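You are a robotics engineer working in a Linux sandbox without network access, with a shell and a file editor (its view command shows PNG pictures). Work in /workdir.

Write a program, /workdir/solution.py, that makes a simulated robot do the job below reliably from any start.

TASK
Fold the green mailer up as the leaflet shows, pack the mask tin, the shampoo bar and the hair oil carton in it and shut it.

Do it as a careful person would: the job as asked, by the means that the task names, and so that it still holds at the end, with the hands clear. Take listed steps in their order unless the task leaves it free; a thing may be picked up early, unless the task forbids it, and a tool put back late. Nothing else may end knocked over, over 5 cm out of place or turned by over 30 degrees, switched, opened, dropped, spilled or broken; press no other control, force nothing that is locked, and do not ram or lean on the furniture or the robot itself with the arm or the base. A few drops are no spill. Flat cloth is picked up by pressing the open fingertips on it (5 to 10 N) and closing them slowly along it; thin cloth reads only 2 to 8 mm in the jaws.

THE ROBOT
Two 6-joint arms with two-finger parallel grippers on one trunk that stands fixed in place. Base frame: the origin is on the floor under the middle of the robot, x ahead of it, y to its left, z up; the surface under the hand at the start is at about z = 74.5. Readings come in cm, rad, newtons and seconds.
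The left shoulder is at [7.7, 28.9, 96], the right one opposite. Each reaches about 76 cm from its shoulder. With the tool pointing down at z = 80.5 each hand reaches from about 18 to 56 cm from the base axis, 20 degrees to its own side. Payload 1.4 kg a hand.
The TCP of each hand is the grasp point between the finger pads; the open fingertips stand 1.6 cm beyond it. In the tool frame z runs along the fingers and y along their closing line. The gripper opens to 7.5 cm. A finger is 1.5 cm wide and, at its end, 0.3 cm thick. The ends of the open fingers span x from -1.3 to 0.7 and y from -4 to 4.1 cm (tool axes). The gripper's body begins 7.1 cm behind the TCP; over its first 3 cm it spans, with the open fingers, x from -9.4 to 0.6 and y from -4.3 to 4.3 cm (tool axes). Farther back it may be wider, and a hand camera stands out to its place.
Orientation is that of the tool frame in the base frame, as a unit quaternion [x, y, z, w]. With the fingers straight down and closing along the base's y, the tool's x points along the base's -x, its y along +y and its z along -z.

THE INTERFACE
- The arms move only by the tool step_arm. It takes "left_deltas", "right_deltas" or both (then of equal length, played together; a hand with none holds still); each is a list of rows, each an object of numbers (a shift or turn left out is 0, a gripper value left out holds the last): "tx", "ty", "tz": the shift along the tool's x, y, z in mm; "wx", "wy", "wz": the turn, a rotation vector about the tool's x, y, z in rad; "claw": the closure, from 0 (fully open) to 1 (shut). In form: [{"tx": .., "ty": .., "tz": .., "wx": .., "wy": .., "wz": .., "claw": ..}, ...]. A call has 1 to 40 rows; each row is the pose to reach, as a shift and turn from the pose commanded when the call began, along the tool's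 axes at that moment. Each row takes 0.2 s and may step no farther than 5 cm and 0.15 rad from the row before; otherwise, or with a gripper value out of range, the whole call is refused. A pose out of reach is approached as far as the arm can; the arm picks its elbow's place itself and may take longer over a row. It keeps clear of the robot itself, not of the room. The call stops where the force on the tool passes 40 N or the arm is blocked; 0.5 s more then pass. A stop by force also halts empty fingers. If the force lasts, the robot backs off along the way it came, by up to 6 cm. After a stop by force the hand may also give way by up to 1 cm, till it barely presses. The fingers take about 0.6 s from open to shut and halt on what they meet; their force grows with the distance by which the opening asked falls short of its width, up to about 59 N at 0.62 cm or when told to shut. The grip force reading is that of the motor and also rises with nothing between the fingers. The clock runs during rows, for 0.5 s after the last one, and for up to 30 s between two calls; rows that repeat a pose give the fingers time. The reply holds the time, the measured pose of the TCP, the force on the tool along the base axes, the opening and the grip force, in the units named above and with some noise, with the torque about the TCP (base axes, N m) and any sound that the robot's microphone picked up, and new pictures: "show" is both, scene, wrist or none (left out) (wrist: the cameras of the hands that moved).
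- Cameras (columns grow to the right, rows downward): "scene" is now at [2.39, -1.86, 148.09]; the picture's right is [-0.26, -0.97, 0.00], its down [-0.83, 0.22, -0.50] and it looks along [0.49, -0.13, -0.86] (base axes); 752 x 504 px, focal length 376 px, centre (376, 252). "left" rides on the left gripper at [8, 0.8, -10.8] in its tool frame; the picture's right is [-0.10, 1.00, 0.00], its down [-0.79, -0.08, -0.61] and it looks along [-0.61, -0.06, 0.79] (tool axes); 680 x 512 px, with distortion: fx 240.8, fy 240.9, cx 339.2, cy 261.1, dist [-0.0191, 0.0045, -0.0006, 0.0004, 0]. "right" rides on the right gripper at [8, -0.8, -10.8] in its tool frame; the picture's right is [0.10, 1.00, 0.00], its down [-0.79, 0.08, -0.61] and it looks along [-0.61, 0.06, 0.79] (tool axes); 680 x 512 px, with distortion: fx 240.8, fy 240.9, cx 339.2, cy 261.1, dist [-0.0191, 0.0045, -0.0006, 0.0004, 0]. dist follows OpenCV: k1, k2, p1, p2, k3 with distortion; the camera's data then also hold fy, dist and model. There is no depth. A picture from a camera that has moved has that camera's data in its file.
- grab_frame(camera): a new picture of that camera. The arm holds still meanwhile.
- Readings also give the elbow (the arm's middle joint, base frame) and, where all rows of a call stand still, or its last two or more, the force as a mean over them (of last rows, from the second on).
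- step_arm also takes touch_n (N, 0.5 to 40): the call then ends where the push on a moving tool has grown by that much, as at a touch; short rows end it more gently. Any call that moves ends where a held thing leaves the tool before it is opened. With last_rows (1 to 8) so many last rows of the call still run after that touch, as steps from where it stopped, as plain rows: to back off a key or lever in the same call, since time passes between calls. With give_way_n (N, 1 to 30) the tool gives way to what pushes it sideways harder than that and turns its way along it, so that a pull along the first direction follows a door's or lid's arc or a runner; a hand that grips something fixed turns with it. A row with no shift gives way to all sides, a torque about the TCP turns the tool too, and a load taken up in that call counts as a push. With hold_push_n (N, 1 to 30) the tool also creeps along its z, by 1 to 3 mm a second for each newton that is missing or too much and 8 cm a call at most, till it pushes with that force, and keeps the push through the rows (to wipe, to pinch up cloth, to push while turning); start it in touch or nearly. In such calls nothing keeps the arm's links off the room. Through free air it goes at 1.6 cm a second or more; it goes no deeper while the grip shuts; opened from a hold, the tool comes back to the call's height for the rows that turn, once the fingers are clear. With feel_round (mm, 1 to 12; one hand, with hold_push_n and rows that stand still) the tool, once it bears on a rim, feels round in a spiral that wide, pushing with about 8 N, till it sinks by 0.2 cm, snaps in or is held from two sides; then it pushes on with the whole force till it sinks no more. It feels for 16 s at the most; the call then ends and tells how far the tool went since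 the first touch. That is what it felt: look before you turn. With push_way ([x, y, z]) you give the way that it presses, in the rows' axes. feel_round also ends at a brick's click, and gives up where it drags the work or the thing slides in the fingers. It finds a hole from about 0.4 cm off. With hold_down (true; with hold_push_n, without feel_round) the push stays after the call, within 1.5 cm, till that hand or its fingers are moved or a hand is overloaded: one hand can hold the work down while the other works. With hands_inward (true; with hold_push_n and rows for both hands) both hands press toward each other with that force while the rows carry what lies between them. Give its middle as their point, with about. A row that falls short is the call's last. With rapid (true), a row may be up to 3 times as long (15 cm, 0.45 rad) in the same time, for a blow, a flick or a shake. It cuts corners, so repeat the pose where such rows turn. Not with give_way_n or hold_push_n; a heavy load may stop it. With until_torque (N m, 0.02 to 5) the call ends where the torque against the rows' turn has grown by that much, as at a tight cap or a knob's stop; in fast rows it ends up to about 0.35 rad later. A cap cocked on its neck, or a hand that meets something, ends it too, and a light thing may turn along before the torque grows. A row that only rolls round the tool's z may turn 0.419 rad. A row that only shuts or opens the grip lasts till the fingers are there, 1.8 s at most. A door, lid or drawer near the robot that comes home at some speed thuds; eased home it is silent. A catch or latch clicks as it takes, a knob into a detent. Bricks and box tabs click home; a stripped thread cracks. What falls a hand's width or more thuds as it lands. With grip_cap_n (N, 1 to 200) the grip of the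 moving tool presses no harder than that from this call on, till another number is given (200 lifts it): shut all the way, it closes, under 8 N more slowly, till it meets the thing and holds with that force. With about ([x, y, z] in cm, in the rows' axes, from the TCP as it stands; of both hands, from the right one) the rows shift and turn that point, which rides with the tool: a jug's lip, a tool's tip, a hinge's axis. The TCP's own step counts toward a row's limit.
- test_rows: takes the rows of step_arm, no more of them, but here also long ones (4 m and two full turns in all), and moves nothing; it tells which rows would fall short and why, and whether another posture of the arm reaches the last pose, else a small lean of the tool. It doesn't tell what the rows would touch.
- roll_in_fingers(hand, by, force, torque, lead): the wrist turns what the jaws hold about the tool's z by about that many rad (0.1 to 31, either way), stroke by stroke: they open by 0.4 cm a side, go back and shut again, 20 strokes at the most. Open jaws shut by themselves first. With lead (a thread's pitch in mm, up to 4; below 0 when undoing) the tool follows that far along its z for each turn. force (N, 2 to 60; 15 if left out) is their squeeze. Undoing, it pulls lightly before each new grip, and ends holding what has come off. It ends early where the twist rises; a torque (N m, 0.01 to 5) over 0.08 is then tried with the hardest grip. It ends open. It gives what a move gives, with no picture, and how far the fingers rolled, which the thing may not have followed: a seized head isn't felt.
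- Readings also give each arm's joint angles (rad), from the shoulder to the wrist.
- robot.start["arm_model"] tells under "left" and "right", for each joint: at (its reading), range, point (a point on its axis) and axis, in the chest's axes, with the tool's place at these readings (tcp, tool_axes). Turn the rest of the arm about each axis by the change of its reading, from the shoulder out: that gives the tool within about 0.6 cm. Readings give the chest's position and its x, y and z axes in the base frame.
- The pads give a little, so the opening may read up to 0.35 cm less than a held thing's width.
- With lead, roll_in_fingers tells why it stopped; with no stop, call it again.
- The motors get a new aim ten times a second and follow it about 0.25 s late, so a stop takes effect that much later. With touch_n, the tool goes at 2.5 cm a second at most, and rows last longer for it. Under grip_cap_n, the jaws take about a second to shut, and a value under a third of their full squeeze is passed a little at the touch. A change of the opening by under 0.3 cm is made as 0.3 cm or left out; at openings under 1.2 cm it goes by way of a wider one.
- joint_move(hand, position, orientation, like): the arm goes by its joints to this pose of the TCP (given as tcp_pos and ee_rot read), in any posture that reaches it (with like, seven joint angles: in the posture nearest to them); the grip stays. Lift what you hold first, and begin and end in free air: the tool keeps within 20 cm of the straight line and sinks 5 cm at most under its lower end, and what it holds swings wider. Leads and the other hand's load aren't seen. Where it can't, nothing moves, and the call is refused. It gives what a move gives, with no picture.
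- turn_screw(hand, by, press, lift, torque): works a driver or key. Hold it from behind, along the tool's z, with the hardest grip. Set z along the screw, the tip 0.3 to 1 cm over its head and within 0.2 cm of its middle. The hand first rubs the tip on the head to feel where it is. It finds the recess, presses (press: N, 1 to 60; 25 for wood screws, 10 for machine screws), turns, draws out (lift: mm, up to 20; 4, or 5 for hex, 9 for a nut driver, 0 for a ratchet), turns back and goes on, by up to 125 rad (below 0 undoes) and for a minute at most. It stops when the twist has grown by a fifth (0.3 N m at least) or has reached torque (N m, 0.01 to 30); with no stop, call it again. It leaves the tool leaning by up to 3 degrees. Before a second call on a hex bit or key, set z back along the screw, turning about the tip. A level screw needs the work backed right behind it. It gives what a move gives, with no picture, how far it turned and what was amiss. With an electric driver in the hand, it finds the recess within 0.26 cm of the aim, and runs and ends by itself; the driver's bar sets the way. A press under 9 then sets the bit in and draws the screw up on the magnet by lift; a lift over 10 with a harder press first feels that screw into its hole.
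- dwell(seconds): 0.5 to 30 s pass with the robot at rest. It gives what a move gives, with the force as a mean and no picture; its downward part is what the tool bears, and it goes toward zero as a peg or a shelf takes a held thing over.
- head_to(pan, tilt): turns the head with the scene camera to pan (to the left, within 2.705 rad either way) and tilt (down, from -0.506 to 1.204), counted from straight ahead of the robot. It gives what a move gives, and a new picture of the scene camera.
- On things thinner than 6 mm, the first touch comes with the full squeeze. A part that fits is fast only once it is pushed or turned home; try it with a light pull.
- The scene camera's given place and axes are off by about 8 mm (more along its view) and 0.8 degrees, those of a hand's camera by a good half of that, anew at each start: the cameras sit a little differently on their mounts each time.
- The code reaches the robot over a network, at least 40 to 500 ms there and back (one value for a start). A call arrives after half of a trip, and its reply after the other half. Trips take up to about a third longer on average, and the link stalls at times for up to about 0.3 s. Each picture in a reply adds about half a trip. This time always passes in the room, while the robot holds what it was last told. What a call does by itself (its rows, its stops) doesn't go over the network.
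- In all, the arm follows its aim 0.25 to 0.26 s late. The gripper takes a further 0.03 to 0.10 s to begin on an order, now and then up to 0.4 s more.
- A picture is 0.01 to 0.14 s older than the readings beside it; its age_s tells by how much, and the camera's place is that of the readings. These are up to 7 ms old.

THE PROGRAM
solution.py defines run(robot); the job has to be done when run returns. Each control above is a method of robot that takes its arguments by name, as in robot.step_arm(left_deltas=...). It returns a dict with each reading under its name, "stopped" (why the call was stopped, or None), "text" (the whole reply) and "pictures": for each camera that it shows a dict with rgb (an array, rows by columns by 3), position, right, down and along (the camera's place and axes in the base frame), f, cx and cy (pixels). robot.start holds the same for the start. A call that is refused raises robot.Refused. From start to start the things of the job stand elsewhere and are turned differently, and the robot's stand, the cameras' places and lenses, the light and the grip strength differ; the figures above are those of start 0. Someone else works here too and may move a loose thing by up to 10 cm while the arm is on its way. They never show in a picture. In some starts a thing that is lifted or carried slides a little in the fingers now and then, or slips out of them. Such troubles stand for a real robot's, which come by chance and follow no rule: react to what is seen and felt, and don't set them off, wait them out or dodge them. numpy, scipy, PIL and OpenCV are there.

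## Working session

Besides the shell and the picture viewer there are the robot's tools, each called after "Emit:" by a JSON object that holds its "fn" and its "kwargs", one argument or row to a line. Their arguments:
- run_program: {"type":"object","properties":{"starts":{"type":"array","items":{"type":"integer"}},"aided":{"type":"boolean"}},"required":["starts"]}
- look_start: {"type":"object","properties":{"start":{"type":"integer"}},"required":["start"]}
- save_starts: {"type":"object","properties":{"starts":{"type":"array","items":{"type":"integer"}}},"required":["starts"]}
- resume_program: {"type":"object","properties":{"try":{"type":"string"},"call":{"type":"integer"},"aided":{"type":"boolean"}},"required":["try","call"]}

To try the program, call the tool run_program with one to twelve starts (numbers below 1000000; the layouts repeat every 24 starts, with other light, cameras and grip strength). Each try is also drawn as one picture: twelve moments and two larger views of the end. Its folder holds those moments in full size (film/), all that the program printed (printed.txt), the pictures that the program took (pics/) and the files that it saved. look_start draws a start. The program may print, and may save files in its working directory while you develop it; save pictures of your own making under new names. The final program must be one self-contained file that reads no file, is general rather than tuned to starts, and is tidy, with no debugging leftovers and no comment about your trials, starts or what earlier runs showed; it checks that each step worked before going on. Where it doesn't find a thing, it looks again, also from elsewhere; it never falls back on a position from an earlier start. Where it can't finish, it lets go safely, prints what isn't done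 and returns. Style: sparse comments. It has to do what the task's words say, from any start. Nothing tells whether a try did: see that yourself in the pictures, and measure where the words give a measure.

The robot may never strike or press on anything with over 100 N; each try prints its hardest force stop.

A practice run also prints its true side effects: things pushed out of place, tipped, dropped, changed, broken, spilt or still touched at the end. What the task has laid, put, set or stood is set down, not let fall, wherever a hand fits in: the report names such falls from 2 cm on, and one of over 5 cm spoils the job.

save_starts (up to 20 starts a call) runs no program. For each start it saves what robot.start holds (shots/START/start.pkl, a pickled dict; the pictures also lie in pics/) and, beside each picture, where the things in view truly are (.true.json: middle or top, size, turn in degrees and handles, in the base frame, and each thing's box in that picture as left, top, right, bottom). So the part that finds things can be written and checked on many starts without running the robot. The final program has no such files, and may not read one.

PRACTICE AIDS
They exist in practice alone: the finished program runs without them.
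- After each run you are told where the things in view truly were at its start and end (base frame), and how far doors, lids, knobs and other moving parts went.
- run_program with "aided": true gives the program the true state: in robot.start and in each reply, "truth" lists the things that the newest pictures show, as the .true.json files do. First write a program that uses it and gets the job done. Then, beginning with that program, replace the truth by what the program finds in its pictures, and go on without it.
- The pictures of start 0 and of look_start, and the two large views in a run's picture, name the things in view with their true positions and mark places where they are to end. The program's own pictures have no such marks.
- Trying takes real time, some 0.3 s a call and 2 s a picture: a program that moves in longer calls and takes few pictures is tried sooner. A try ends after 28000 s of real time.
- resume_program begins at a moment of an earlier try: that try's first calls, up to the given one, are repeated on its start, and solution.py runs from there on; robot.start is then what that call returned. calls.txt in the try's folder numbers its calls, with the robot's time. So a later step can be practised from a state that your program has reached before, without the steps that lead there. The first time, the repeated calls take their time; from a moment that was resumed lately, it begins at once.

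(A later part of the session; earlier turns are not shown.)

```bash
cd /workdir && ls dev && cat mk.sh mkfinal.sh
```

```text
a_base.py
b_mailer.py
b_view.py
b_watch.py
c_arms.py
d_calib.py
e1.py
e2.py
e_arrange.py
f_fold.py
g_items.py
h_lid.py
j_job.py
lib.py
mont.py
off.py
recs.py
sub.py
x_dev.py
#!/bin/sh
cd /workdir; cat dev/[a-w]_*.py dev/x_dev.py dev/$1.py > solution.py
#!/bin/sh
cd /workdir; cat dev/[a-w]_*.py > solution.py
```

```bash
cd /workdir && cat dev/f_fold.py
```

```text
# ---------------------------------------------------------------- front and back wall, the lid lying to the left

def leaning(box, tip, away, tilt, width=0.0, finger=0, push=(0, 0, 0), turn=0):
    """An aim given in the mailer's frame, the hand leaning toward `away`; with finger = 1, the
    fingertip on that side is on the point."""
    spin = rot(EZ, turn)
    z, camera = spin @ -(away * sind(tilt) + EZ * cosd(tilt)), spin @ -EX
    y = finger * width / 2 * np.sign(np.cross(z, camera) @ away)
    return Aim(box.M @ tool(np.array(tip, float), z, camera, y), width, box.M[:3, :3] @ np.array(push, float), (0, y, TIP))


class Swing:
    """The places that a wall passes as it rises about its crease from lying along `out`."""

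    def __init__(self, hinge, out):
        self.hinge, self.out = np.array(hinge, float), out

    def normal(self, angle):
        return EZ * cosd(angle) - self.out * sind(angle)

    def at(self, angle, radius, behind=0.0):
        return self.hinge + radius * (self.out * cosd(angle) + EZ * sind(angle)) - behind * self.normal(angle)


FRONT, BASE, BACK = Swing((3, -5.65, 0), -EY), Swing((3, 5.65, 0), -EY), Swing((0, 5.65, 0), EY)


def raised(aim, height):
    return aim.but(T=shifted(aim.T, height * EZ), push=(0, 0, 0))


def lift_off(rig, hand, height=6):
    aim = rig.arm[hand].aim
    rig.go(hand, raised(aim, 0), raised(aim, height))


def bear_down(rig, hand, box, aim, push):
    rig.go(hand, raised(aim, 1.5))
    rig.go(hand, aim, aim.but(push=box.M[:3, :3] @ push), step=0.7)


def prise_up(rig, box, top=37, force=10):
    """Butts the flat front wall's edge and carries it up by friction, until the back crease keeps a bend."""
    def butt(angle, radius, push=0, lift=0):
        push = push * (EY * cosd(angle) - EZ * sind(angle)) + lift * BASE.normal(angle)
        return leaning(box, BASE.at(angle, radius), -EY, 10, 1.5, 1, push, turn=20)
    rig.go('right', raised(butt(0, 18.35), 0.7))
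    rig.go('right', butt(0, 18.35), butt(0, 18.35, 0, -5), butt(0, 17.35, 4, -5), butt(0, 17.35, force, -5), step=0.7)
    rig.go('right', *[butt(a, 17.35, force, 1) for a in np.linspace(0, top, 5)], step=0.7)
    rig.go('right', butt(top - 10, 17.35, force / 2), butt(top - 20, 17.35, 2), butt(top - 20, 20), step=0.7)
    return box.folded({'back': 11})


def lift_front_wall(rig, box):
    """Tips the blank by pressing its bent back wall flat, gets a finger under the front wall and lifts that half way."""
    def ramp(tip, width=2.5, push=(0, 0, 0)):
        return leaning(box, tip, -EY, 35, width, 1, push)
    on_back, on_base = (leaning(box, (3, y, 0.3), EY, 36) for y in (10, 3))
    rig.travel('right', ramp(FRONT.at(20, 10)), box)
    confirm(rig, 'right', box)
    rig.travel('left', raised(on_back, 5), box)
    bear_down(rig, 'left', box, on_back, (0, -3, -18))
    if box.angle['back'] + box.angle['front'] / 3 < 7:
        box = prise_up(rig, box)
    box = observe(rig, box.folded({'base': box.angle['back']}))
    edge = box.point('front', 3, -11.95)
    if edge[2] < 1.2:
        raise Trouble('the front wall has not risen')
    tip = edge + (0, 1.3, -min(1.7, edge[2] - 0.4))
    rig.go('right', ramp(tip - 3.5 * EY, 6), ramp(tip, 6), step=1.2)
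    lift_off(rig, 'left', 4)
    bear_down(rig, 'left', box, on_base, (0, -3, -19))
    rig.go('right', *[ramp(FRONT.at(a, 5, 0.15), push=4.5 * FRONT.normal(a)) for a in (30, 45, 60, 75, 88)], step=0.7)
    rig.go('right', ramp(FRONT.at(60, 5, 0.15)), ramp(FRONT.at(35, 8.5)), ramp(FRONT.at(60, 12)), step=1.5)
    lift_off(rig, 'left')
    return box.folded({'front': 40})


def fold_back_wall(rig, box, top=136):
    """Tips the blank by its front wall to get a hand under the lid, then holds the base and folds the back wall over."""
    front, back, hold = box.angle['front'], box.angle['back'], leaning(box, (0, -1.5, 0.3), -EY, 52)

    def wedge(tip, tilt=60, push=(0, 0, 0)):
        return leaning(box, tip, EY, tilt, push=push)

    def presser(angle, behind=-0.3, push=0):
        return leaning(box, FRONT.at(angle, 4.8, behind) - 0.5 * EX, -EY, 10, push=(0, 0, -push))

    def finger(a, force):
        return wedge(BACK.at(a, 5.2, 0.45), np.interp(a, [60, 120], [60, 35]), force * BACK.normal(a))
    if back < 25:
        rig.travel('right', presser(front + 25, -3), box)
        confirm(rig, 'right', box)
        rig.travel('left', wedge((0, 30.7, 1)), box)
        rig.go('right', presser(front + 10), *[presser(a, push=2) for a in np.linspace(front, 0, 4)], presser(0, push=8), step=1)
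        rig.go('left', wedge((0, 17, 1)), step=1.5)
        rig.go('right', presser(0), presser(front / 2), presser(front + 15), presser(front + 25, -3), step=1.2)
        rig.go('right', raised(hold, 4))
    else:
        rig.travel('left', wedge((0, 13, 1)), box)
        rig.travel('right', raised(hold, 4), box)
    rig.go('right', hold, hold.but(push=box.M[:3, :3] @ (0, 3, -18)), step=0.8)
    rig.go('left', wedge((0, 11.5, 1)), *[finger(a, 1.5 + a / 30) for a in np.linspace(30, top, 9)], step=1)
    rig.wait(8)
    rig.go('left', *[finger(a, max(0, (a - 75) / 11)) for a in np.linspace(top, 62, 6)], wedge((0, 16, 5), 55), step=1.5)
    lift_off(rig, 'right', 8)
    return box.folded({'base': 0, 'back': 76, 'front': min(front, 32)})


def pinching(box, x, slant, camera, width=0.0, push=0, radius=2.6):
    """An aim with the fingers on both sides of the front wall, the hand slanting along it toward +x."""
    tip, up = box.point('front', x, -5.65 - radius), box.frames()['front'][:3, :3] @ -EY
    return Aim(box.M @ tool(tip, -(up * cosd(slant) + EX * sind(slant)), camera * EX), width, (0, 0, -push))


def stand_front_wall(rig, box, top=104):
    """Takes the half-raised front wall between the fingers and rolls it up about its crease."""
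    low = max(box.angle['front'], 42)

    def grip(angle, width=0.0, push=0, radius=2.6):
        return pinching(box.folded({'front': angle}), -3, 0, -1, width, push, radius)
    rig.travel('right', grip(low, 4, radius=8.5), box)
    confirm(rig, 'right', box)
    rig.go('right', grip(low, 4), step=1.5)
    rig.go('right', grip(low + 8, 2, 1), grip(low + 14, 0, 4), step=0.6)
    rig.go('right', *[grip(a, 0, 7) for a in np.linspace(low + 14, top, 6)], step=1)
    rig.wait(6)
    rig.go('right', *[grip(a, 0, 3) for a in np.linspace(top, 62, 5)], grip(62, 3), grip(62, 3, radius=9), step=1.2)
    return box.folded({'front': 59})


def take_front_wall(rig, hand, box, grip, push=0):
    rig.travel(hand, pinching(box, *grip, 2.4, radius=8.5), box)
    confirm(rig, hand, box)
    rig.go(hand, pinching(box, *grip, 2.4), step=1.5)
    rig.go(hand, pinching(box, *grip), pinching(box, *grip, push=push), step=0.7)
    if not 0.1 < rig.arm[hand].width() < 0.5:
        raise Trouble('the front wall is not between the fingers')


def leave_front_wall(rig, hand, box, grip):
    rig.go(hand, pinching(box, *grip), pinching(box, *grip, 2.4), step=0.7)
    rig.go(hand, pinching(box, *grip, 2.4, radius=9), step=1.5)


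def shift_mailer(rig, box, goal):
    """Slides the mailer by its front wall as far toward a pose as one grip allows."""
    stages, best = [Mailer(blend(box.M, goal, s), box.angle) for s in np.linspace(0, 1, 13)], (1, 0)
    for hand, slant, camera in product(HANDS, (0, -30, 30), (1, -1)):
        grip, arm, rooms = (3 * np.sign(slant or SIDE[hand]), slant, camera), rig.arm[hand], []
        for stage in stages:
            aim = pinching(stage, *grip)
            parts, room = capsules(hand, aim.T, 2.4), min(arm.room(aim), arm.room(pinching(stage, *grip, radius=9)))
            if room < 0.12 or rig.wall_gap(parts) < 2.5 or point_gaps(aim.T, 2.4, parts, stage.cloud(['lid', 'tuck', ('wing', 1), ('wing', -1)])).min() < 2:
                break
            rooms.append(room)
        if (len(rooms), min(rooms, default=0)) > best[:2]:
            best = len(rooms), min(rooms), hand, grip
    if best[0] < 2:
        raise Trouble('no hand can move the mailer')
    count, _, hand, grip = best
    take_front_wall(rig, hand, box, grip)
    rig.go(hand, *[pinching(stage, *grip) for stage in stages[:count]], step=1.2)
    leave_front_wall(rig, hand, stages[count - 1], grip)
    return stages[count - 1]


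def move_mailer(rig, box, goal):
    return (slide_blank if box.angle['front'] < 20 else shift_mailer)(rig, box, goal)


# ---------------------------------------------------------------- the ends, the front wall facing the robot
# An end is told by s: 1 is the right one, -1 the left one.

def end_hand(s):
    return 'right' if s > 0 else 'left'


def roll_front_wall(rig, box, s, angle, push):
    stages = [box.folded({'front': a}) for a in np.linspace(box.angle['front'], angle, 4)]
    rig.go(end_hand(s), *[pinching(stage, 4 * s, 40 * s, s, push=push) for stage in stages], step=1)
    return stages[-1]


def hold_front_wall(rig, box, s, angle=86, push=10):
    take_front_wall(rig, end_hand(s), box, (4 * s, 40 * s, s), 3)
    return roll_front_wall(rig, box, s, angle, push)


def release_front_wall(rig, box, s, angle):
    box = roll_front_wall(rig, box, s, angle, 3)
    leave_front_wall(rig, end_hand(s), box, (4 * s, 40 * s, s))
    return box


def touching(box, name, spot, R, force=0.0, off=0.0, width=0.0, finger=0):
    """An aim that brings a fingertip of the hand, oriented R, as near to a spot on a panel's outer face as it can come."""
    frame, point = box.frames()[name], (0, finger * (width / 2 + 0.1), TIP)
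    normal, cover = frame[:3, 2], apply(frame, COVER[name])
    T = pose(apply(frame, (*spot, -0.4)) - R @ point, R)
    while gripper_gaps(T, width, cover).min() < HALF_BOARD:
        T = shifted(T, -0.05 * normal)
    return Aim(box.M @ shifted(T, -off * normal), width, box.M[:3, :3] @ normal * force, point)


def slanted(s, azimuth, tilt, roll):
    """A hand's orientation at the end s: leaning out (azimuth 0) or to the front (90),
    with the camera below it (roll 0) or round to the side."""
    away = np.array([s * cosd(azimuth), -sind(azimuth), 0])
    z = -(away * sind(tilt) + EZ * cosd(tilt))
    return tool(np.zeros(3), z, rot(z, s * roll) @ (away * cosd(tilt) - EZ * sind(tilt)))[:3, :3]


def fold_ear(rig, box, name, top=150):
    (kind, s), hand = name, end_hand(name[1])

    def finger(a, force=0, off=0):
        R = slanted(s, np.interp(a, [0, 120], [0, 45]), 55, 90) if kind == 'back ear' else slanted(s, np.interp(a, [0, 60], [20, 0]), 47, 0)
        return touching(box.folded({name: a}), name, (13.9 * s, 8.8 if kind == 'back ear' else -8.8), R, force, off)
    rig.travel(hand, finger(box.angle[name], off=1), box)
    rig.go(hand, *[finger(a, 1.5 + a / 100 if kind == 'back ear' else 1.1 + a / 250) for a in np.linspace(box.angle[name], top, 11)], step=1)
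    rig.wait(5)
    rig.go(hand, *[finger(a) for a in np.linspace(top, 68, 6)], finger(68, off=1.5), step=1.5)
    return box.folded({name: 85})


def fold_ears(rig, box, s):
    """Folds both ears at an end well past square, while the other hand holds the front wall."""
    rest = box.angle['front']
    box = observe(rig, hold_front_wall(rig, box, -s))
    for name in ('back ear', s), ('front ear', s):
        if box.angle[name] < EAR_SET:
            box = fold_ear(rig, box, name)
    rig.park(box, end_hand(s))
    return release_front_wall(rig, box, -s, max(rest, 64))


def side_hand(s, out, forward):
    """A hand's orientation at the end s, closing across the side wall and leaning outward and to the front."""
    return rot(EX, forward) @ rot(EY, s * out) @ np.column_stack([-EY, -EX, -EZ])


def along_fingers(box, tip, R, width=0.0, back=0.0, push=0):
    return Aim(box.M @ pose(np.array(tip) - (TIP + back) * R[:, 2], R), width, (0, 0, -push))


def on_side(box, s, width=0.0, back=0.0):
    """An aim with the fingers on both sides of the ears or the wall at the end s."""
    return along_fingers(box, (9.5 * s, 0.6, 1.0), side_hand(s, 0, 36), width, back)


def clamp_walls(rig, box, s):
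    """Stands the front and back wall upright and leaves the hand at the other end clamping both ears there."""
    hand, holder = end_hand(s), end_hand(-s)

    def on_ear(a, width=0.0, back=0.0):
        tip = box.folded({'back': a}).point(('back ear', s), 12.4 * s, 9)
        return along_fingers(box, tip, rot(EX, a - 90) @ side_hand(s, 0, 38), width, back)
    start = box.angle['back']
    rig.travel(hand, on_ear(start, 3, 6), box)
    confirm(rig, hand, box)
    rig.go(hand, on_ear(start, 3), on_ear(start), step=1)
    rig.go(hand, *[on_ear(a) for a in np.linspace(start, 90, 5)], step=0.7)
    box = observe(rig, box.folded({'back': 88}))
    rig.travel(holder, on_side(box, -s, 3.4, 8), box)
    rig.go(holder, on_side(box, -s, 3.4), step=1.2)
    rig.settle(holder)
    rig.go(holder, on_side(box, -s), step=0.7, grip=6)
    rig.go(hand, rig.arm[hand].aim.but(width=3), on_ear(90, 3, 7), step=1.2)
    box = hold_front_wall(rig, box, s, 90, 6)
    rig.go(holder, rig.arm[holder].aim, grip=200)
    return release_front_wall(rig, box, s, 87)


def side_finger(box, s, outer, upper, force=0.0):
    """The leading finger on the inner wall at a stage of rolling the side over."""
    turned, stage = outer + 2 * upper, box.folded({('outer', s): outer, ('top', s): upper, ('inner', s): upper})
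    R = side_hand(s, np.interp(turned, [30, 110, 180], [58, 32, 0]), np.interp(turned, [20, 100], [0, 40]))
    width = np.interp(turned, [110, 170], [0, 7.3])
    if turned > 180:
        width = np.clip(9.97 - s * stage.point(('inner', s), 21.7 * s, -0.5, -0.4)[0] + np.interp(turned, [180, 220], [1.5, 0.25]), 0, 7.3)
    return touching(stage, ('inner', s), (21.7 * s, -0.5), R, force, 0, width, s)


def roll_side(rig, box, s):
    """Gets a finger under the side flap while the other hand tips the mailer, and rolls the flap up and over the ears."""
    hand, holder = end_hand(s), end_hand(-s)
    hold, edge = rig.arm[holder].aim, np.array([-9.82 * s, 0, -HALF_BOARD])
    tipped = box.M @ pose(edge, rot(EY, -4 * s)) @ pose(-edge) @ inv(box.M)

    def wedge(x, z):
        return along_fingers(box, (x * s, -0.5, z), side_hand(s, 58, 0))
    rig.travel(hand, wedge(25, 1.5), box)
    rig.move(1, **{hand: [wedge(24.5, 0.5)], holder: [hold.but(T=tipped @ hold.T, push=(0, 0, 0))]})
    rig.go(hand, wedge(21.8, 0.6), side_finger(box, s, 11, 6), step=1)
    rig.go(holder, hold.but(T=inv(tipped) @ hold.T, push=(0, 0, -8)), step=0.5)
    rig.go(hand, *[side_finger(box, s, a, 12, 1.6) for a in np.linspace(20, 90, 8)], step=1)
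    rig.go(holder, hold.but(push=(0, 0, -8)), step=0.5)
    observe(rig, box.folded({('outer', s): 90, ('top', s): 12, ('inner', s): 12}))
    rig.go(hand, *[side_finger(box, s, 90, b, np.interp(b, [20, 55, 75], [3, 3.5, 1])) for b in (20, 28, 36, 45, 52, 60, 66, 72, 78)], step=0.7)


def lock_side(rig, box, s):
    """Leans the gripper's heel on the rolled wall and squeezes it until both tabs click into their slots."""
    hand, R, heel = end_hand(s), side_hand(s, 0, 46), np.array([0.6, 0, -7.1])

    def pressing(z, width, force=0, y=-3.6):
        x = 9.3 - 0.3 * max(0, width - 1.3)
        return Aim(box.M @ pose(np.array([x * s, y, z]) - R @ heel, R), width, (0, 0, -force), heel)
    before = rig.clicks
    rig.go(hand, pressing(8, 3.2, y=-5), pressing(8, 3.2), pressing(7.1, 3.2), pressing(7, 3.2, 8), step=0.7)
    for force in (12, 16, 20, 22, 22, 22):
        rig.go(hand, pressing(6.9, 0, force), step=0.4)
        rig.go(hand, pressing(6.9, 1.3, force), step=0.4)
        if rig.clicks >= before + 2:
            break
    rig.go(hand, pressing(6.9, 1.5, 21), step=0.4)
    rig.go(hand, pressing(7, 2.2), pressing(7.6, 2.2), step=0.7)
    if rig.clicks < before + 2:
        raise Trouble('the tabs have not clicked into their slots')
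    return box.folded({(name, s): 90 for name in ('outer', 'top', 'inner', 'front ear', 'back ear')})


def fold_side(rig, box, s):
    """Rolls one side over its ears and locks it, while the other hand holds the far end."""
    holder = end_hand(-s)
    if not box.locked(-s):
        box = clamp_walls(rig, box, s)
    else:
        rig.travel(holder, on_side(box, -s, 2.6, 8), box)
        confirm(rig, holder, box)
        rig.go(holder, on_side(box, -s, 2.6), step=1.2)
        rig.go(holder, on_side(box, -s), step=0.7)
    box = observe(rig, box)
    roll_side(rig, box, s)
    box = lock_side(rig, box, s)
    rig.move(1.2, **{end_hand(e): [on_side(box, e, 2.6), on_side(box, e, 2.6, 9)] for e in (1, -1)})
    return box
```

```bash
cd /workdir && ./mk.sh e1 && cat dev/e1.py && cat dev/x_dev.py && cat dev/j_job.py
```

```text
def run(robot):
    guarded(robot, Job.get_ready, Job.clear_table, Job.fold_tray, Job.pack, Job.shut)


import pickle, time, os, sys, traceback
np.set_printoptions(precision=2, suppress=True, linewidth=200)
LOG, MOVES = open('log.txt', 'w'), open('moves.txt', 'w')
def log(*a):
    print(*a, file=LOG, flush=True)
    print(*a, file=MOVES, flush=True)

DEV = dict(G=np.eye(4), n=0, calls=0, rec=True, seen=None)
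JOB = []

def wrapped(owner, name):
    def deco(f):
        old = owner[name] if isinstance(owner, dict) else getattr(owner, name)
        new = lambda *a, **k: f(old, *a, **k)
        owner.__setitem__(name, new) if isinstance(owner, dict) else setattr(owner, name, new)
    return deco

@wrapped(Rig, 'note')
def _(old, self, reply):
    old(self, reply)
    for k, v in reply.items():
        if not re.match(r'(left|right)_|(left|right) joints|chest|head pan|t$|text|stopped|pictures|truth|arm_model|taken|stops so far', k): log('EXTRA', reply['t'], k, v)

def caller():
    names = [f'{f.name}:{f.lineno}' for f in traceback.extract_stack() if f.name not in ('<lambda>', '_', 'caller', 'move', 'go', 'send')]
    return '>'.join(names[-2:])

@wrapped(Rig, 'send')
def _(old, self, ways, grip):
    old(self, ways, grip)
    r = self.reply
    for h in ways:
        arm = self.arm[h]
        err = apply(arm.at(), arm.aim.point) - apply(arm.aim.T, arm.aim.point)
        print(' ', DEV['calls'], r['t'], caller(), h[0], len(ways[h]), apply(arm.aim.T, arm.aim.point).round(1), 'err', err.round(1), 'F', arm.exerts().round(0), 'read', np.round(r[h + '_wrist_force']), 'w', arm.width(), file=MOVES, flush=True)
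    if r['stopped'] or 'out of reach' in r['text']: log('STOP', r['t'], 'call', DEV['calls'], caller(), (r['stopped'] or 'out of reach')[:90])

class Spy:
    def __init__(self, robot):
        self.robot, self.start, self.truth, self.Refused = robot, robot.start, {}, getattr(robot, 'Refused', KeyError)
    def __getattr__(self, name):
        def call(**k):
            r = getattr(self.robot, name)(**k)
            DEV['calls'] += 1
            if name == 'grab_frame': self.truth.update({t['name']: t for t in r.get('truth') or []})
            return r
        return call

def short(n):
    return ''.join(w[0] for w in n.split()[2:]).upper() if n != 'green mailer lid' else 'lid'

NAMES = dict(FW='front', BW='back', lid='lid', TF='tuck')
for c, s in (('L', -1), ('R', 1)):
    NAMES.update({c + 'OW': ('outer', s), c + 'WT': ('top', s), c + 'IW': ('inner', s), c + 'FE': ('front ear', s), c + 'BE': ('back ear', s), c + 'LW': ('wing', s)})
SHORT = {'base': 'tip', **{v: k for k, v in NAMES.items()}}

def truth_box(T, box):
    m = T.get('green mailer')
    M = DEV['G'] @ lying(*m['centre'][:2], m['yaw']) if m else box.M
    return Mailer(M, {**box.angle, **{NAMES[short(t['name'])]: t['now'] for t in T.values() if 'now' in t}})

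def record(A, tag, box, views, **more):
    DEV['n'] += 1
    if DEV['rec']:
        pickle.dump(dict(views={c: dict(T=v.T, f=v.f, c=v.c, dist=v.dist, png=cv2.imencode('.png', v.rgb)[1]) for c, v in views.items()}, truth=A.robot.truth, G=DEV['G'],
                     arms={h: (a.at(), a.width()) for h, a in A.arm.items()}, tag=tag, prior=(box.M, box.angle), things=[t.T for t in A.things], **more), open(f"rec_{DEV['n']:03d}.pkl", 'wb'))
    return A.robot.truth

@wrapped(globals(), 'sighting')
def _(old, A, cameras=('scene',) + HANDS):
    A.robot.truth = {}
    seen = old(A, cameras)
    fit = seen.fit
    def fitting(prior):
        box = fit(prior)
        T = record(A, 'observe', prior, dict(zip(cameras, seen.views)))
        true, old = truth_box(T, box), DEV['seen'] or {}
        news = {n: a for n, a in box.angle.items() if abs(a - old.get(n, 0)) > 2.5 or abs(a - true.angle[n]) > 4}
        DEV['seen'] = {**old, **news}
        log(f"      obs{DEV['n']} q{seen.share(box):.2f}", box.M[:2, 3].round(1), round(heading(box.M)), *[f'POSE ERR {gap(true.M, box.M)[0]:.1f}'] * (not near(true.M, box.M, 0.4, 1.5)),
            *[f"{SHORT[n]}={a:.0f}" + f"/{true.angle[n]:.0f}" * int(abs(a - true.angle[n]) > 2.5) for n, a in news.items()])
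        return box
    seen.fit = fitting
    return seen

@wrapped(globals(), 'locate')
def _(old, thing, views, centre, reach, z=TABLE):
    T, A = old(thing, views, centre, reach, z), JOB[0].rig
    if len(views) == 1 or thing is A.things[0] or T is None:
        record(A, 'thing', JOB[0].box, dict(enumerate(views)), name=thing.name, centre=centre, reach=reach, z=z)
    t = A.robot.truth.get(thing.name)
    if len(views) == 1 or T is None: log('   seen', thing.name, 'rec', DEV['n'], len(views), T if T is None or thing.T is None else (T - thing.T)[:2, 3].round(1))
    if t:
        c = apply(DEV['G'], t['centre'])
        if (T is None and len(views) == 1) or (T is not None and np.linalg.norm(T[:2, 3] - c[:2]) > 1.5):
            log('VISION FAIL', thing.name, 'rec', DEV['n'], len(views), None if T is None else T[:2, 3], c, 'tilt', t.get('tilt'))
    return T

@wrapped(globals(), 'seen_inside')
def _(old, thing, view):
    ok = old(thing, view)
    if not ok:
        record(JOB[0].rig, 'inside', JOB[0].box, dict(scene=view), name=thing.name); log('   NOT INSIDE', thing.name, 'rec', DEV['n'])
    return ok

@wrapped(globals(), 'carry')
def _(old, rig, box, thing, way, goal, rise):
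    log('   carry', thing.name, way[1], way[2], goal[:2, 3].round(1))
    return old(rig, box, thing, way, goal, rise)

def checkpoint(job):
    A = job.rig
    state = dict(arms={h: dict(x=a.cal.x, frame=a.cal.frame, sent=a.sent, slack=a.slack, trim=a.trim, aim=vars(a.aim)) for h, a in A.arm.items()}, seat=A.scene_seat,
                 table=vars(A.table), things=[t.T for t in job.things], box=(job.box.M, job.box.angle), dev=DEV)
    pickle.dump(state, open(f"cp_{DEV['calls']}.pkl", 'wb'))

def restore(job, path):
    d, A = pickle.load(open('/workdir/runs/' + path + '.pkl', 'rb')), job.rig
    for h, a in A.arm.items():
        s = d['arms'][h]
        a.cal.x, a.cal.frame, a.sent, a.slack, a.trim, a.aim = s['x'], s['frame'], s['sent'], s['slack'], s['trim'], Aim(**s['aim'])
    A.scene_seat, A.table, job.box = d['seat'], Table.__new__(Table), Mailer(*d['box'])
    vars(A.table).update(d['table'])
    for th, T in zip(job.things, d['things']): th.T = T
    DEV.update(d['dev']); DEV['seen'] = None

@wrapped(Job, 'attempt')
def _(old, job, what, step, args, check):
    checkpoint(job)
    log('==', what, job.rig.reply['t'], 'cp', DEV['calls'])
    def logged(*a):
        try: return step(*a)
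        except Trouble as trouble:
            log('TROUBLE', str(trouble)[:100], [f'{f.name}:{f.lineno}' for f in traceback.extract_tb(trouble.__traceback__) if f.name not in ('<lambda>', '_', 'logged')][:3]); raise
    old(job, what, logged, args, check)
    T = job.rig.robot.truth
    if what.startswith(('set', 'pack')):
        log('      things', *[f"{th.name.split()[-1]} {th.T[:2, 3].round(1)}" + (f" e{(th.T[:2, 3] - apply(DEV['G'], T[th.name]['centre'])[:2]).round(1)}" if th.name in T else '') for th in job.things])

@wrapped(Job, 'get_ready')
def _(old, job):
    old(job)
    t = job.rig.table
    log('table', t.front, t.back, t.right, t.left, job.box.M[:2, 3], round(heading(job.box.M)), 't', job.rig.reply['t'], 'cp', DEV['calls'])
    m = job.rig.robot.truth.get('green mailer')
    if m: DEV['G'] = job.box.M @ inv(lying(*m['centre'][:2], m['yaw']))
    checkpoint(job)

def gaps(A, hand, aim, box, skip=()):
    w = aim.width if aim.width is not None else A.arm[hand].aim.width
    parts = capsules(hand, aim.T, w)
    g = {n: point_gaps(aim.T, w, parts, box.cloud([n])).min() for n in PANELS if n not in skip}
    o = A.arm[OTHER[hand]]
    near = ' '.join(f"{n if isinstance(n, str) else n[0] + '+-'[n[1] < 0]}={v:.1f}" for n, v in sorted(g.items(), key=lambda e: e[1])[:3])
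    return f'room {A.arm[hand].room(aim):.2f} slab {slab_gap(parts):.1f} low {lowest(parts) - TABLE:.1f} arm {arm_gap(parts, capsules(o.hand, o.aim.T, o.aim.width)):.1f} | {near}'

def guarded(robot, *steps):
    job = Job(Spy(robot)); JOB.append(job)
    try:
        for step in steps: step(job)
        log('FINISHED', job.rig.reply['t'], DEV['calls'])
    except Exception:
        log('FAILED', job.rig.reply['t'], [f'{f.name}:{f.lineno}' for f in traceback.extract_tb(sys.exc_info()[2]) if f.name not in ('<lambda>', '_')], repr(sys.exc_info()[1]))

def peeking(*names):
    @wrapped(Rig, 'send')
    def _(old, self, ways, grip):
        old(self, ways, grip)
        if DEV.get('peek') and 'travel' not in caller():
            self.robot.truth = {}
            self.look('scene')
            log('      peek', {short(n): t['now'] for n, t in self.robot.truth.items() if 'now' in t and short(n) in names})
    DEV['peek'] = True


# ---------------------------------------------------------------- the job

EAR_SET = 76


class Job:
    """The steps in the leaflet's order, each tried until the cameras show that it has worked."""

    def __init__(self, robot):
        self.rig, self.box = Rig(robot), None
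        self.things = self.rig.things = new_things()

    def get_ready(self):
        rig = self.rig
        rig.move(4, **{hand: [aside(hand)] for hand in HANDS})
        for pan, tilt in (0, 1.05), (0, 1.05), (0, 0.95), (0.25, 1), (-0.25, 1):
            rig.note(rig.robot.head_to(pan=pan, tilt=tilt))
            M = calibrate(rig)
            if M is not None:
                self.box, rig.table = Mailer(M), Table(rig.look('scene'), M)
                return
        raise Trouble('the flat mailer is not to be seen')

    def find_things(self, things):
        """Looks for the things from where the hands are, and then from elsewhere."""
        rig, table, views = self.rig, self.rig.table, []
        low, high = np.array([table.front, table.right]) + 4, np.array([table.back + 6, min(table.left, 60)]) - 4
        for station in (None, overhead, aside, lookout):
            if station:
                rig.park(self.box, station=station)
            views += [rig.look(camera) for camera in ('scene',) + HANDS]
            found = [(thing, locate(thing, views, (low + high) / 2, (high - low) / 2)) for thing in things]
            for thing, T in found:
                thing.T = thing.T if T is None else T
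                thing.T = shifted(T, 0.3 * EZ) if T is not None and in_mailer(self.box, thing) else thing.T
            things = [thing for thing, T in found if T is None]
            if not things:
                return
        raise Trouble(f'the {things[0].name} is not to be seen')

    def let_go(self):
        """Sets down what is carried, takes the load off both hands, opens them a little and draws them back."""
        rig = self.rig
        with suppress(Trouble):
            rig.set_load_down()
        busy = [arm for arm in rig.arm.values() if not near(arm.aim.T, lookout(arm.hand).T, 1, 5)]
        for arm in busy:
            with suppress(Trouble):
                rig.go(arm.hand, Aim(arm.at(), min(7.5, arm.width() + 1.5)), grip=200)
        for arm in busy:
            T, other = arm.aim.T, rig.arm[OTHER[arm.hand]].parts()
            for way in (-8 * T[:3, 2], -4 * T[:3, 2] + 4 * EZ, 6 * EZ, 4 * SIDE[arm.hand] * EY):
                aim = Aim(shifted(T, way))
                parts = capsules(arm.hand, aim.T, arm.aim.width)
                if arm.room(aim) > 0.02 and rig.wall_gap(parts) > 0 and arm_gap(parts, other) > min(2, arm_gap(arm.parts(), other)):
                    with suppress(Trouble):
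                        rig.go(arm.hand, aim, step=1.2)
                    break

    def look(self):
        """Parks the hands and finds the mailer, from elsewhere if need be."""
        for station in (lookout, overhead, aside):
            try:
                self.rig.park(self.box, station=station)
                self.box = observe(self.rig, self.box)
                return
            except Trouble:
                self.let_go()
        raise Trouble('the mailer is not to be seen')

    def attempt(self, what, step, args, check):
        """Tries a step once, and then takes a fresh look with the hands clear."""
        failed = False
        try:
            self.box = step(self.rig, self.box, *args) or self.box
        except Trouble as trouble:
            print(f'Trying to {what}: {trouble}.')
            failed = True
            self.let_go()
            with suppress(Moved):
                self.box = observe(self.rig, self.box)
        self.look()
        if check:
            check(failed)

    def until(self, what, done, step, *args, tries=4, place=None, check=None):
        """Repeats a step, with the mailer in its place, until it is done."""
        for _ in range(tries):
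            if done():
                return
            if place is not None and not near(self.box.M, place, 2.2, 5):
                self.bring(place)
            self.attempt(what, step, args, check)
        if not done():
            raise Trouble(f'it was not possible to {what}')

    def bring(self, place):
        self.until('bring the mailer to its place', lambda: near(self.box.M, place, 1.6, 3.5), move_mailer, place, tries=9)

    def folded(self, least, *names):
        return lambda: all(self.box.angle[name] > least for name in names)

    def clear_table(self):
        for _ in range(2):
            self.find_things(self.things)
            areas = swept_areas(self.box.M, self.rig.table)
            for thing in sorted(self.things, key=lambda thing: -abs(thing.T[1, 3])):
                self.until(f'set the {thing.name} aside', lambda: distance_from(areas, apply(thing.T, thing.outline())).min() > 1,
                           set_aside, thing, areas, tries=6, check=lambda failed: failed and self.find_things([thing]))

    def fold_tray(self):
        until, folded, (across, facing) = self.until, self.folded, work_places(self.rig.table)
        until('lift the front wall', lambda: folded(28, 'front')() or folded(25, 'back')(), lift_front_wall, tries=10, place=across)
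        until('fold the back wall up', lambda: folded(62, 'back')() or folded(50, 'front', 'back')(), fold_back_wall, place=across)
        until('fold the front wall up', folded(50, 'front'), stand_front_wall)
        for s in (-1, 1):
            until('fold the ears in', folded(EAR_SET, ('back ear', s), ('front ear', s)), fold_ears, s, place=facing)
        for s in (-1, 1):
            until('roll a side wall in', lambda: self.box.locked(s), fold_side, s, place=facing)

    def pack(self):
        def in_place(thing):
            x, y, _ = apply(inv(self.box.M @ thing.slot), thing.T[:3, 3])
            return abs(x) < 2.6 and abs(y) < 1.6

        def check(failed):
            view = self.rig.look('scene')
            lost = [other for other in self.things if (in_mailer(self.box, other) and not seen_inside(other, view)) or (failed and other is thing)]
            if lost:
                self.find_things(lost)
        for thing in self.things:
            self.until(f'pack the {thing.name}', lambda: in_place(thing), pack, thing, tries=6, place=work_places(self.rig.table)[1], check=check)

    def shut(self):
        until, folded, facing = self.until, self.folded, work_places(self.rig.table)[1]
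        for s in (1, -1):
            until('fold a wing of the lid in', folded(87, ('wing', s)), fold_wing, s, place=facing)
        until('fold the tuck flap in', folded(45, 'tuck'), fold_tuck, place=facing)
        until('shut the lid', folded(86, 'lid'), close_lid, place=facing)


def run(robot):
    job = Job(robot)
    steps = [('find the mailer', job.get_ready), ('clear the table', job.clear_table), ('fold the mailer up', job.fold_tray),
             ('pack the things', job.pack), ('shut the mailer', job.shut)]
    for k, (_, step) in enumerate(steps):
        try:
            step()
        except Exception as trouble:
            job.let_go()
            print(f'Stopped: {trouble}. Not done: ' + ', '.join(what for what, _ in steps[k:]) + '.')
            return
    print('The mailer is folded, packed and shut.')
```

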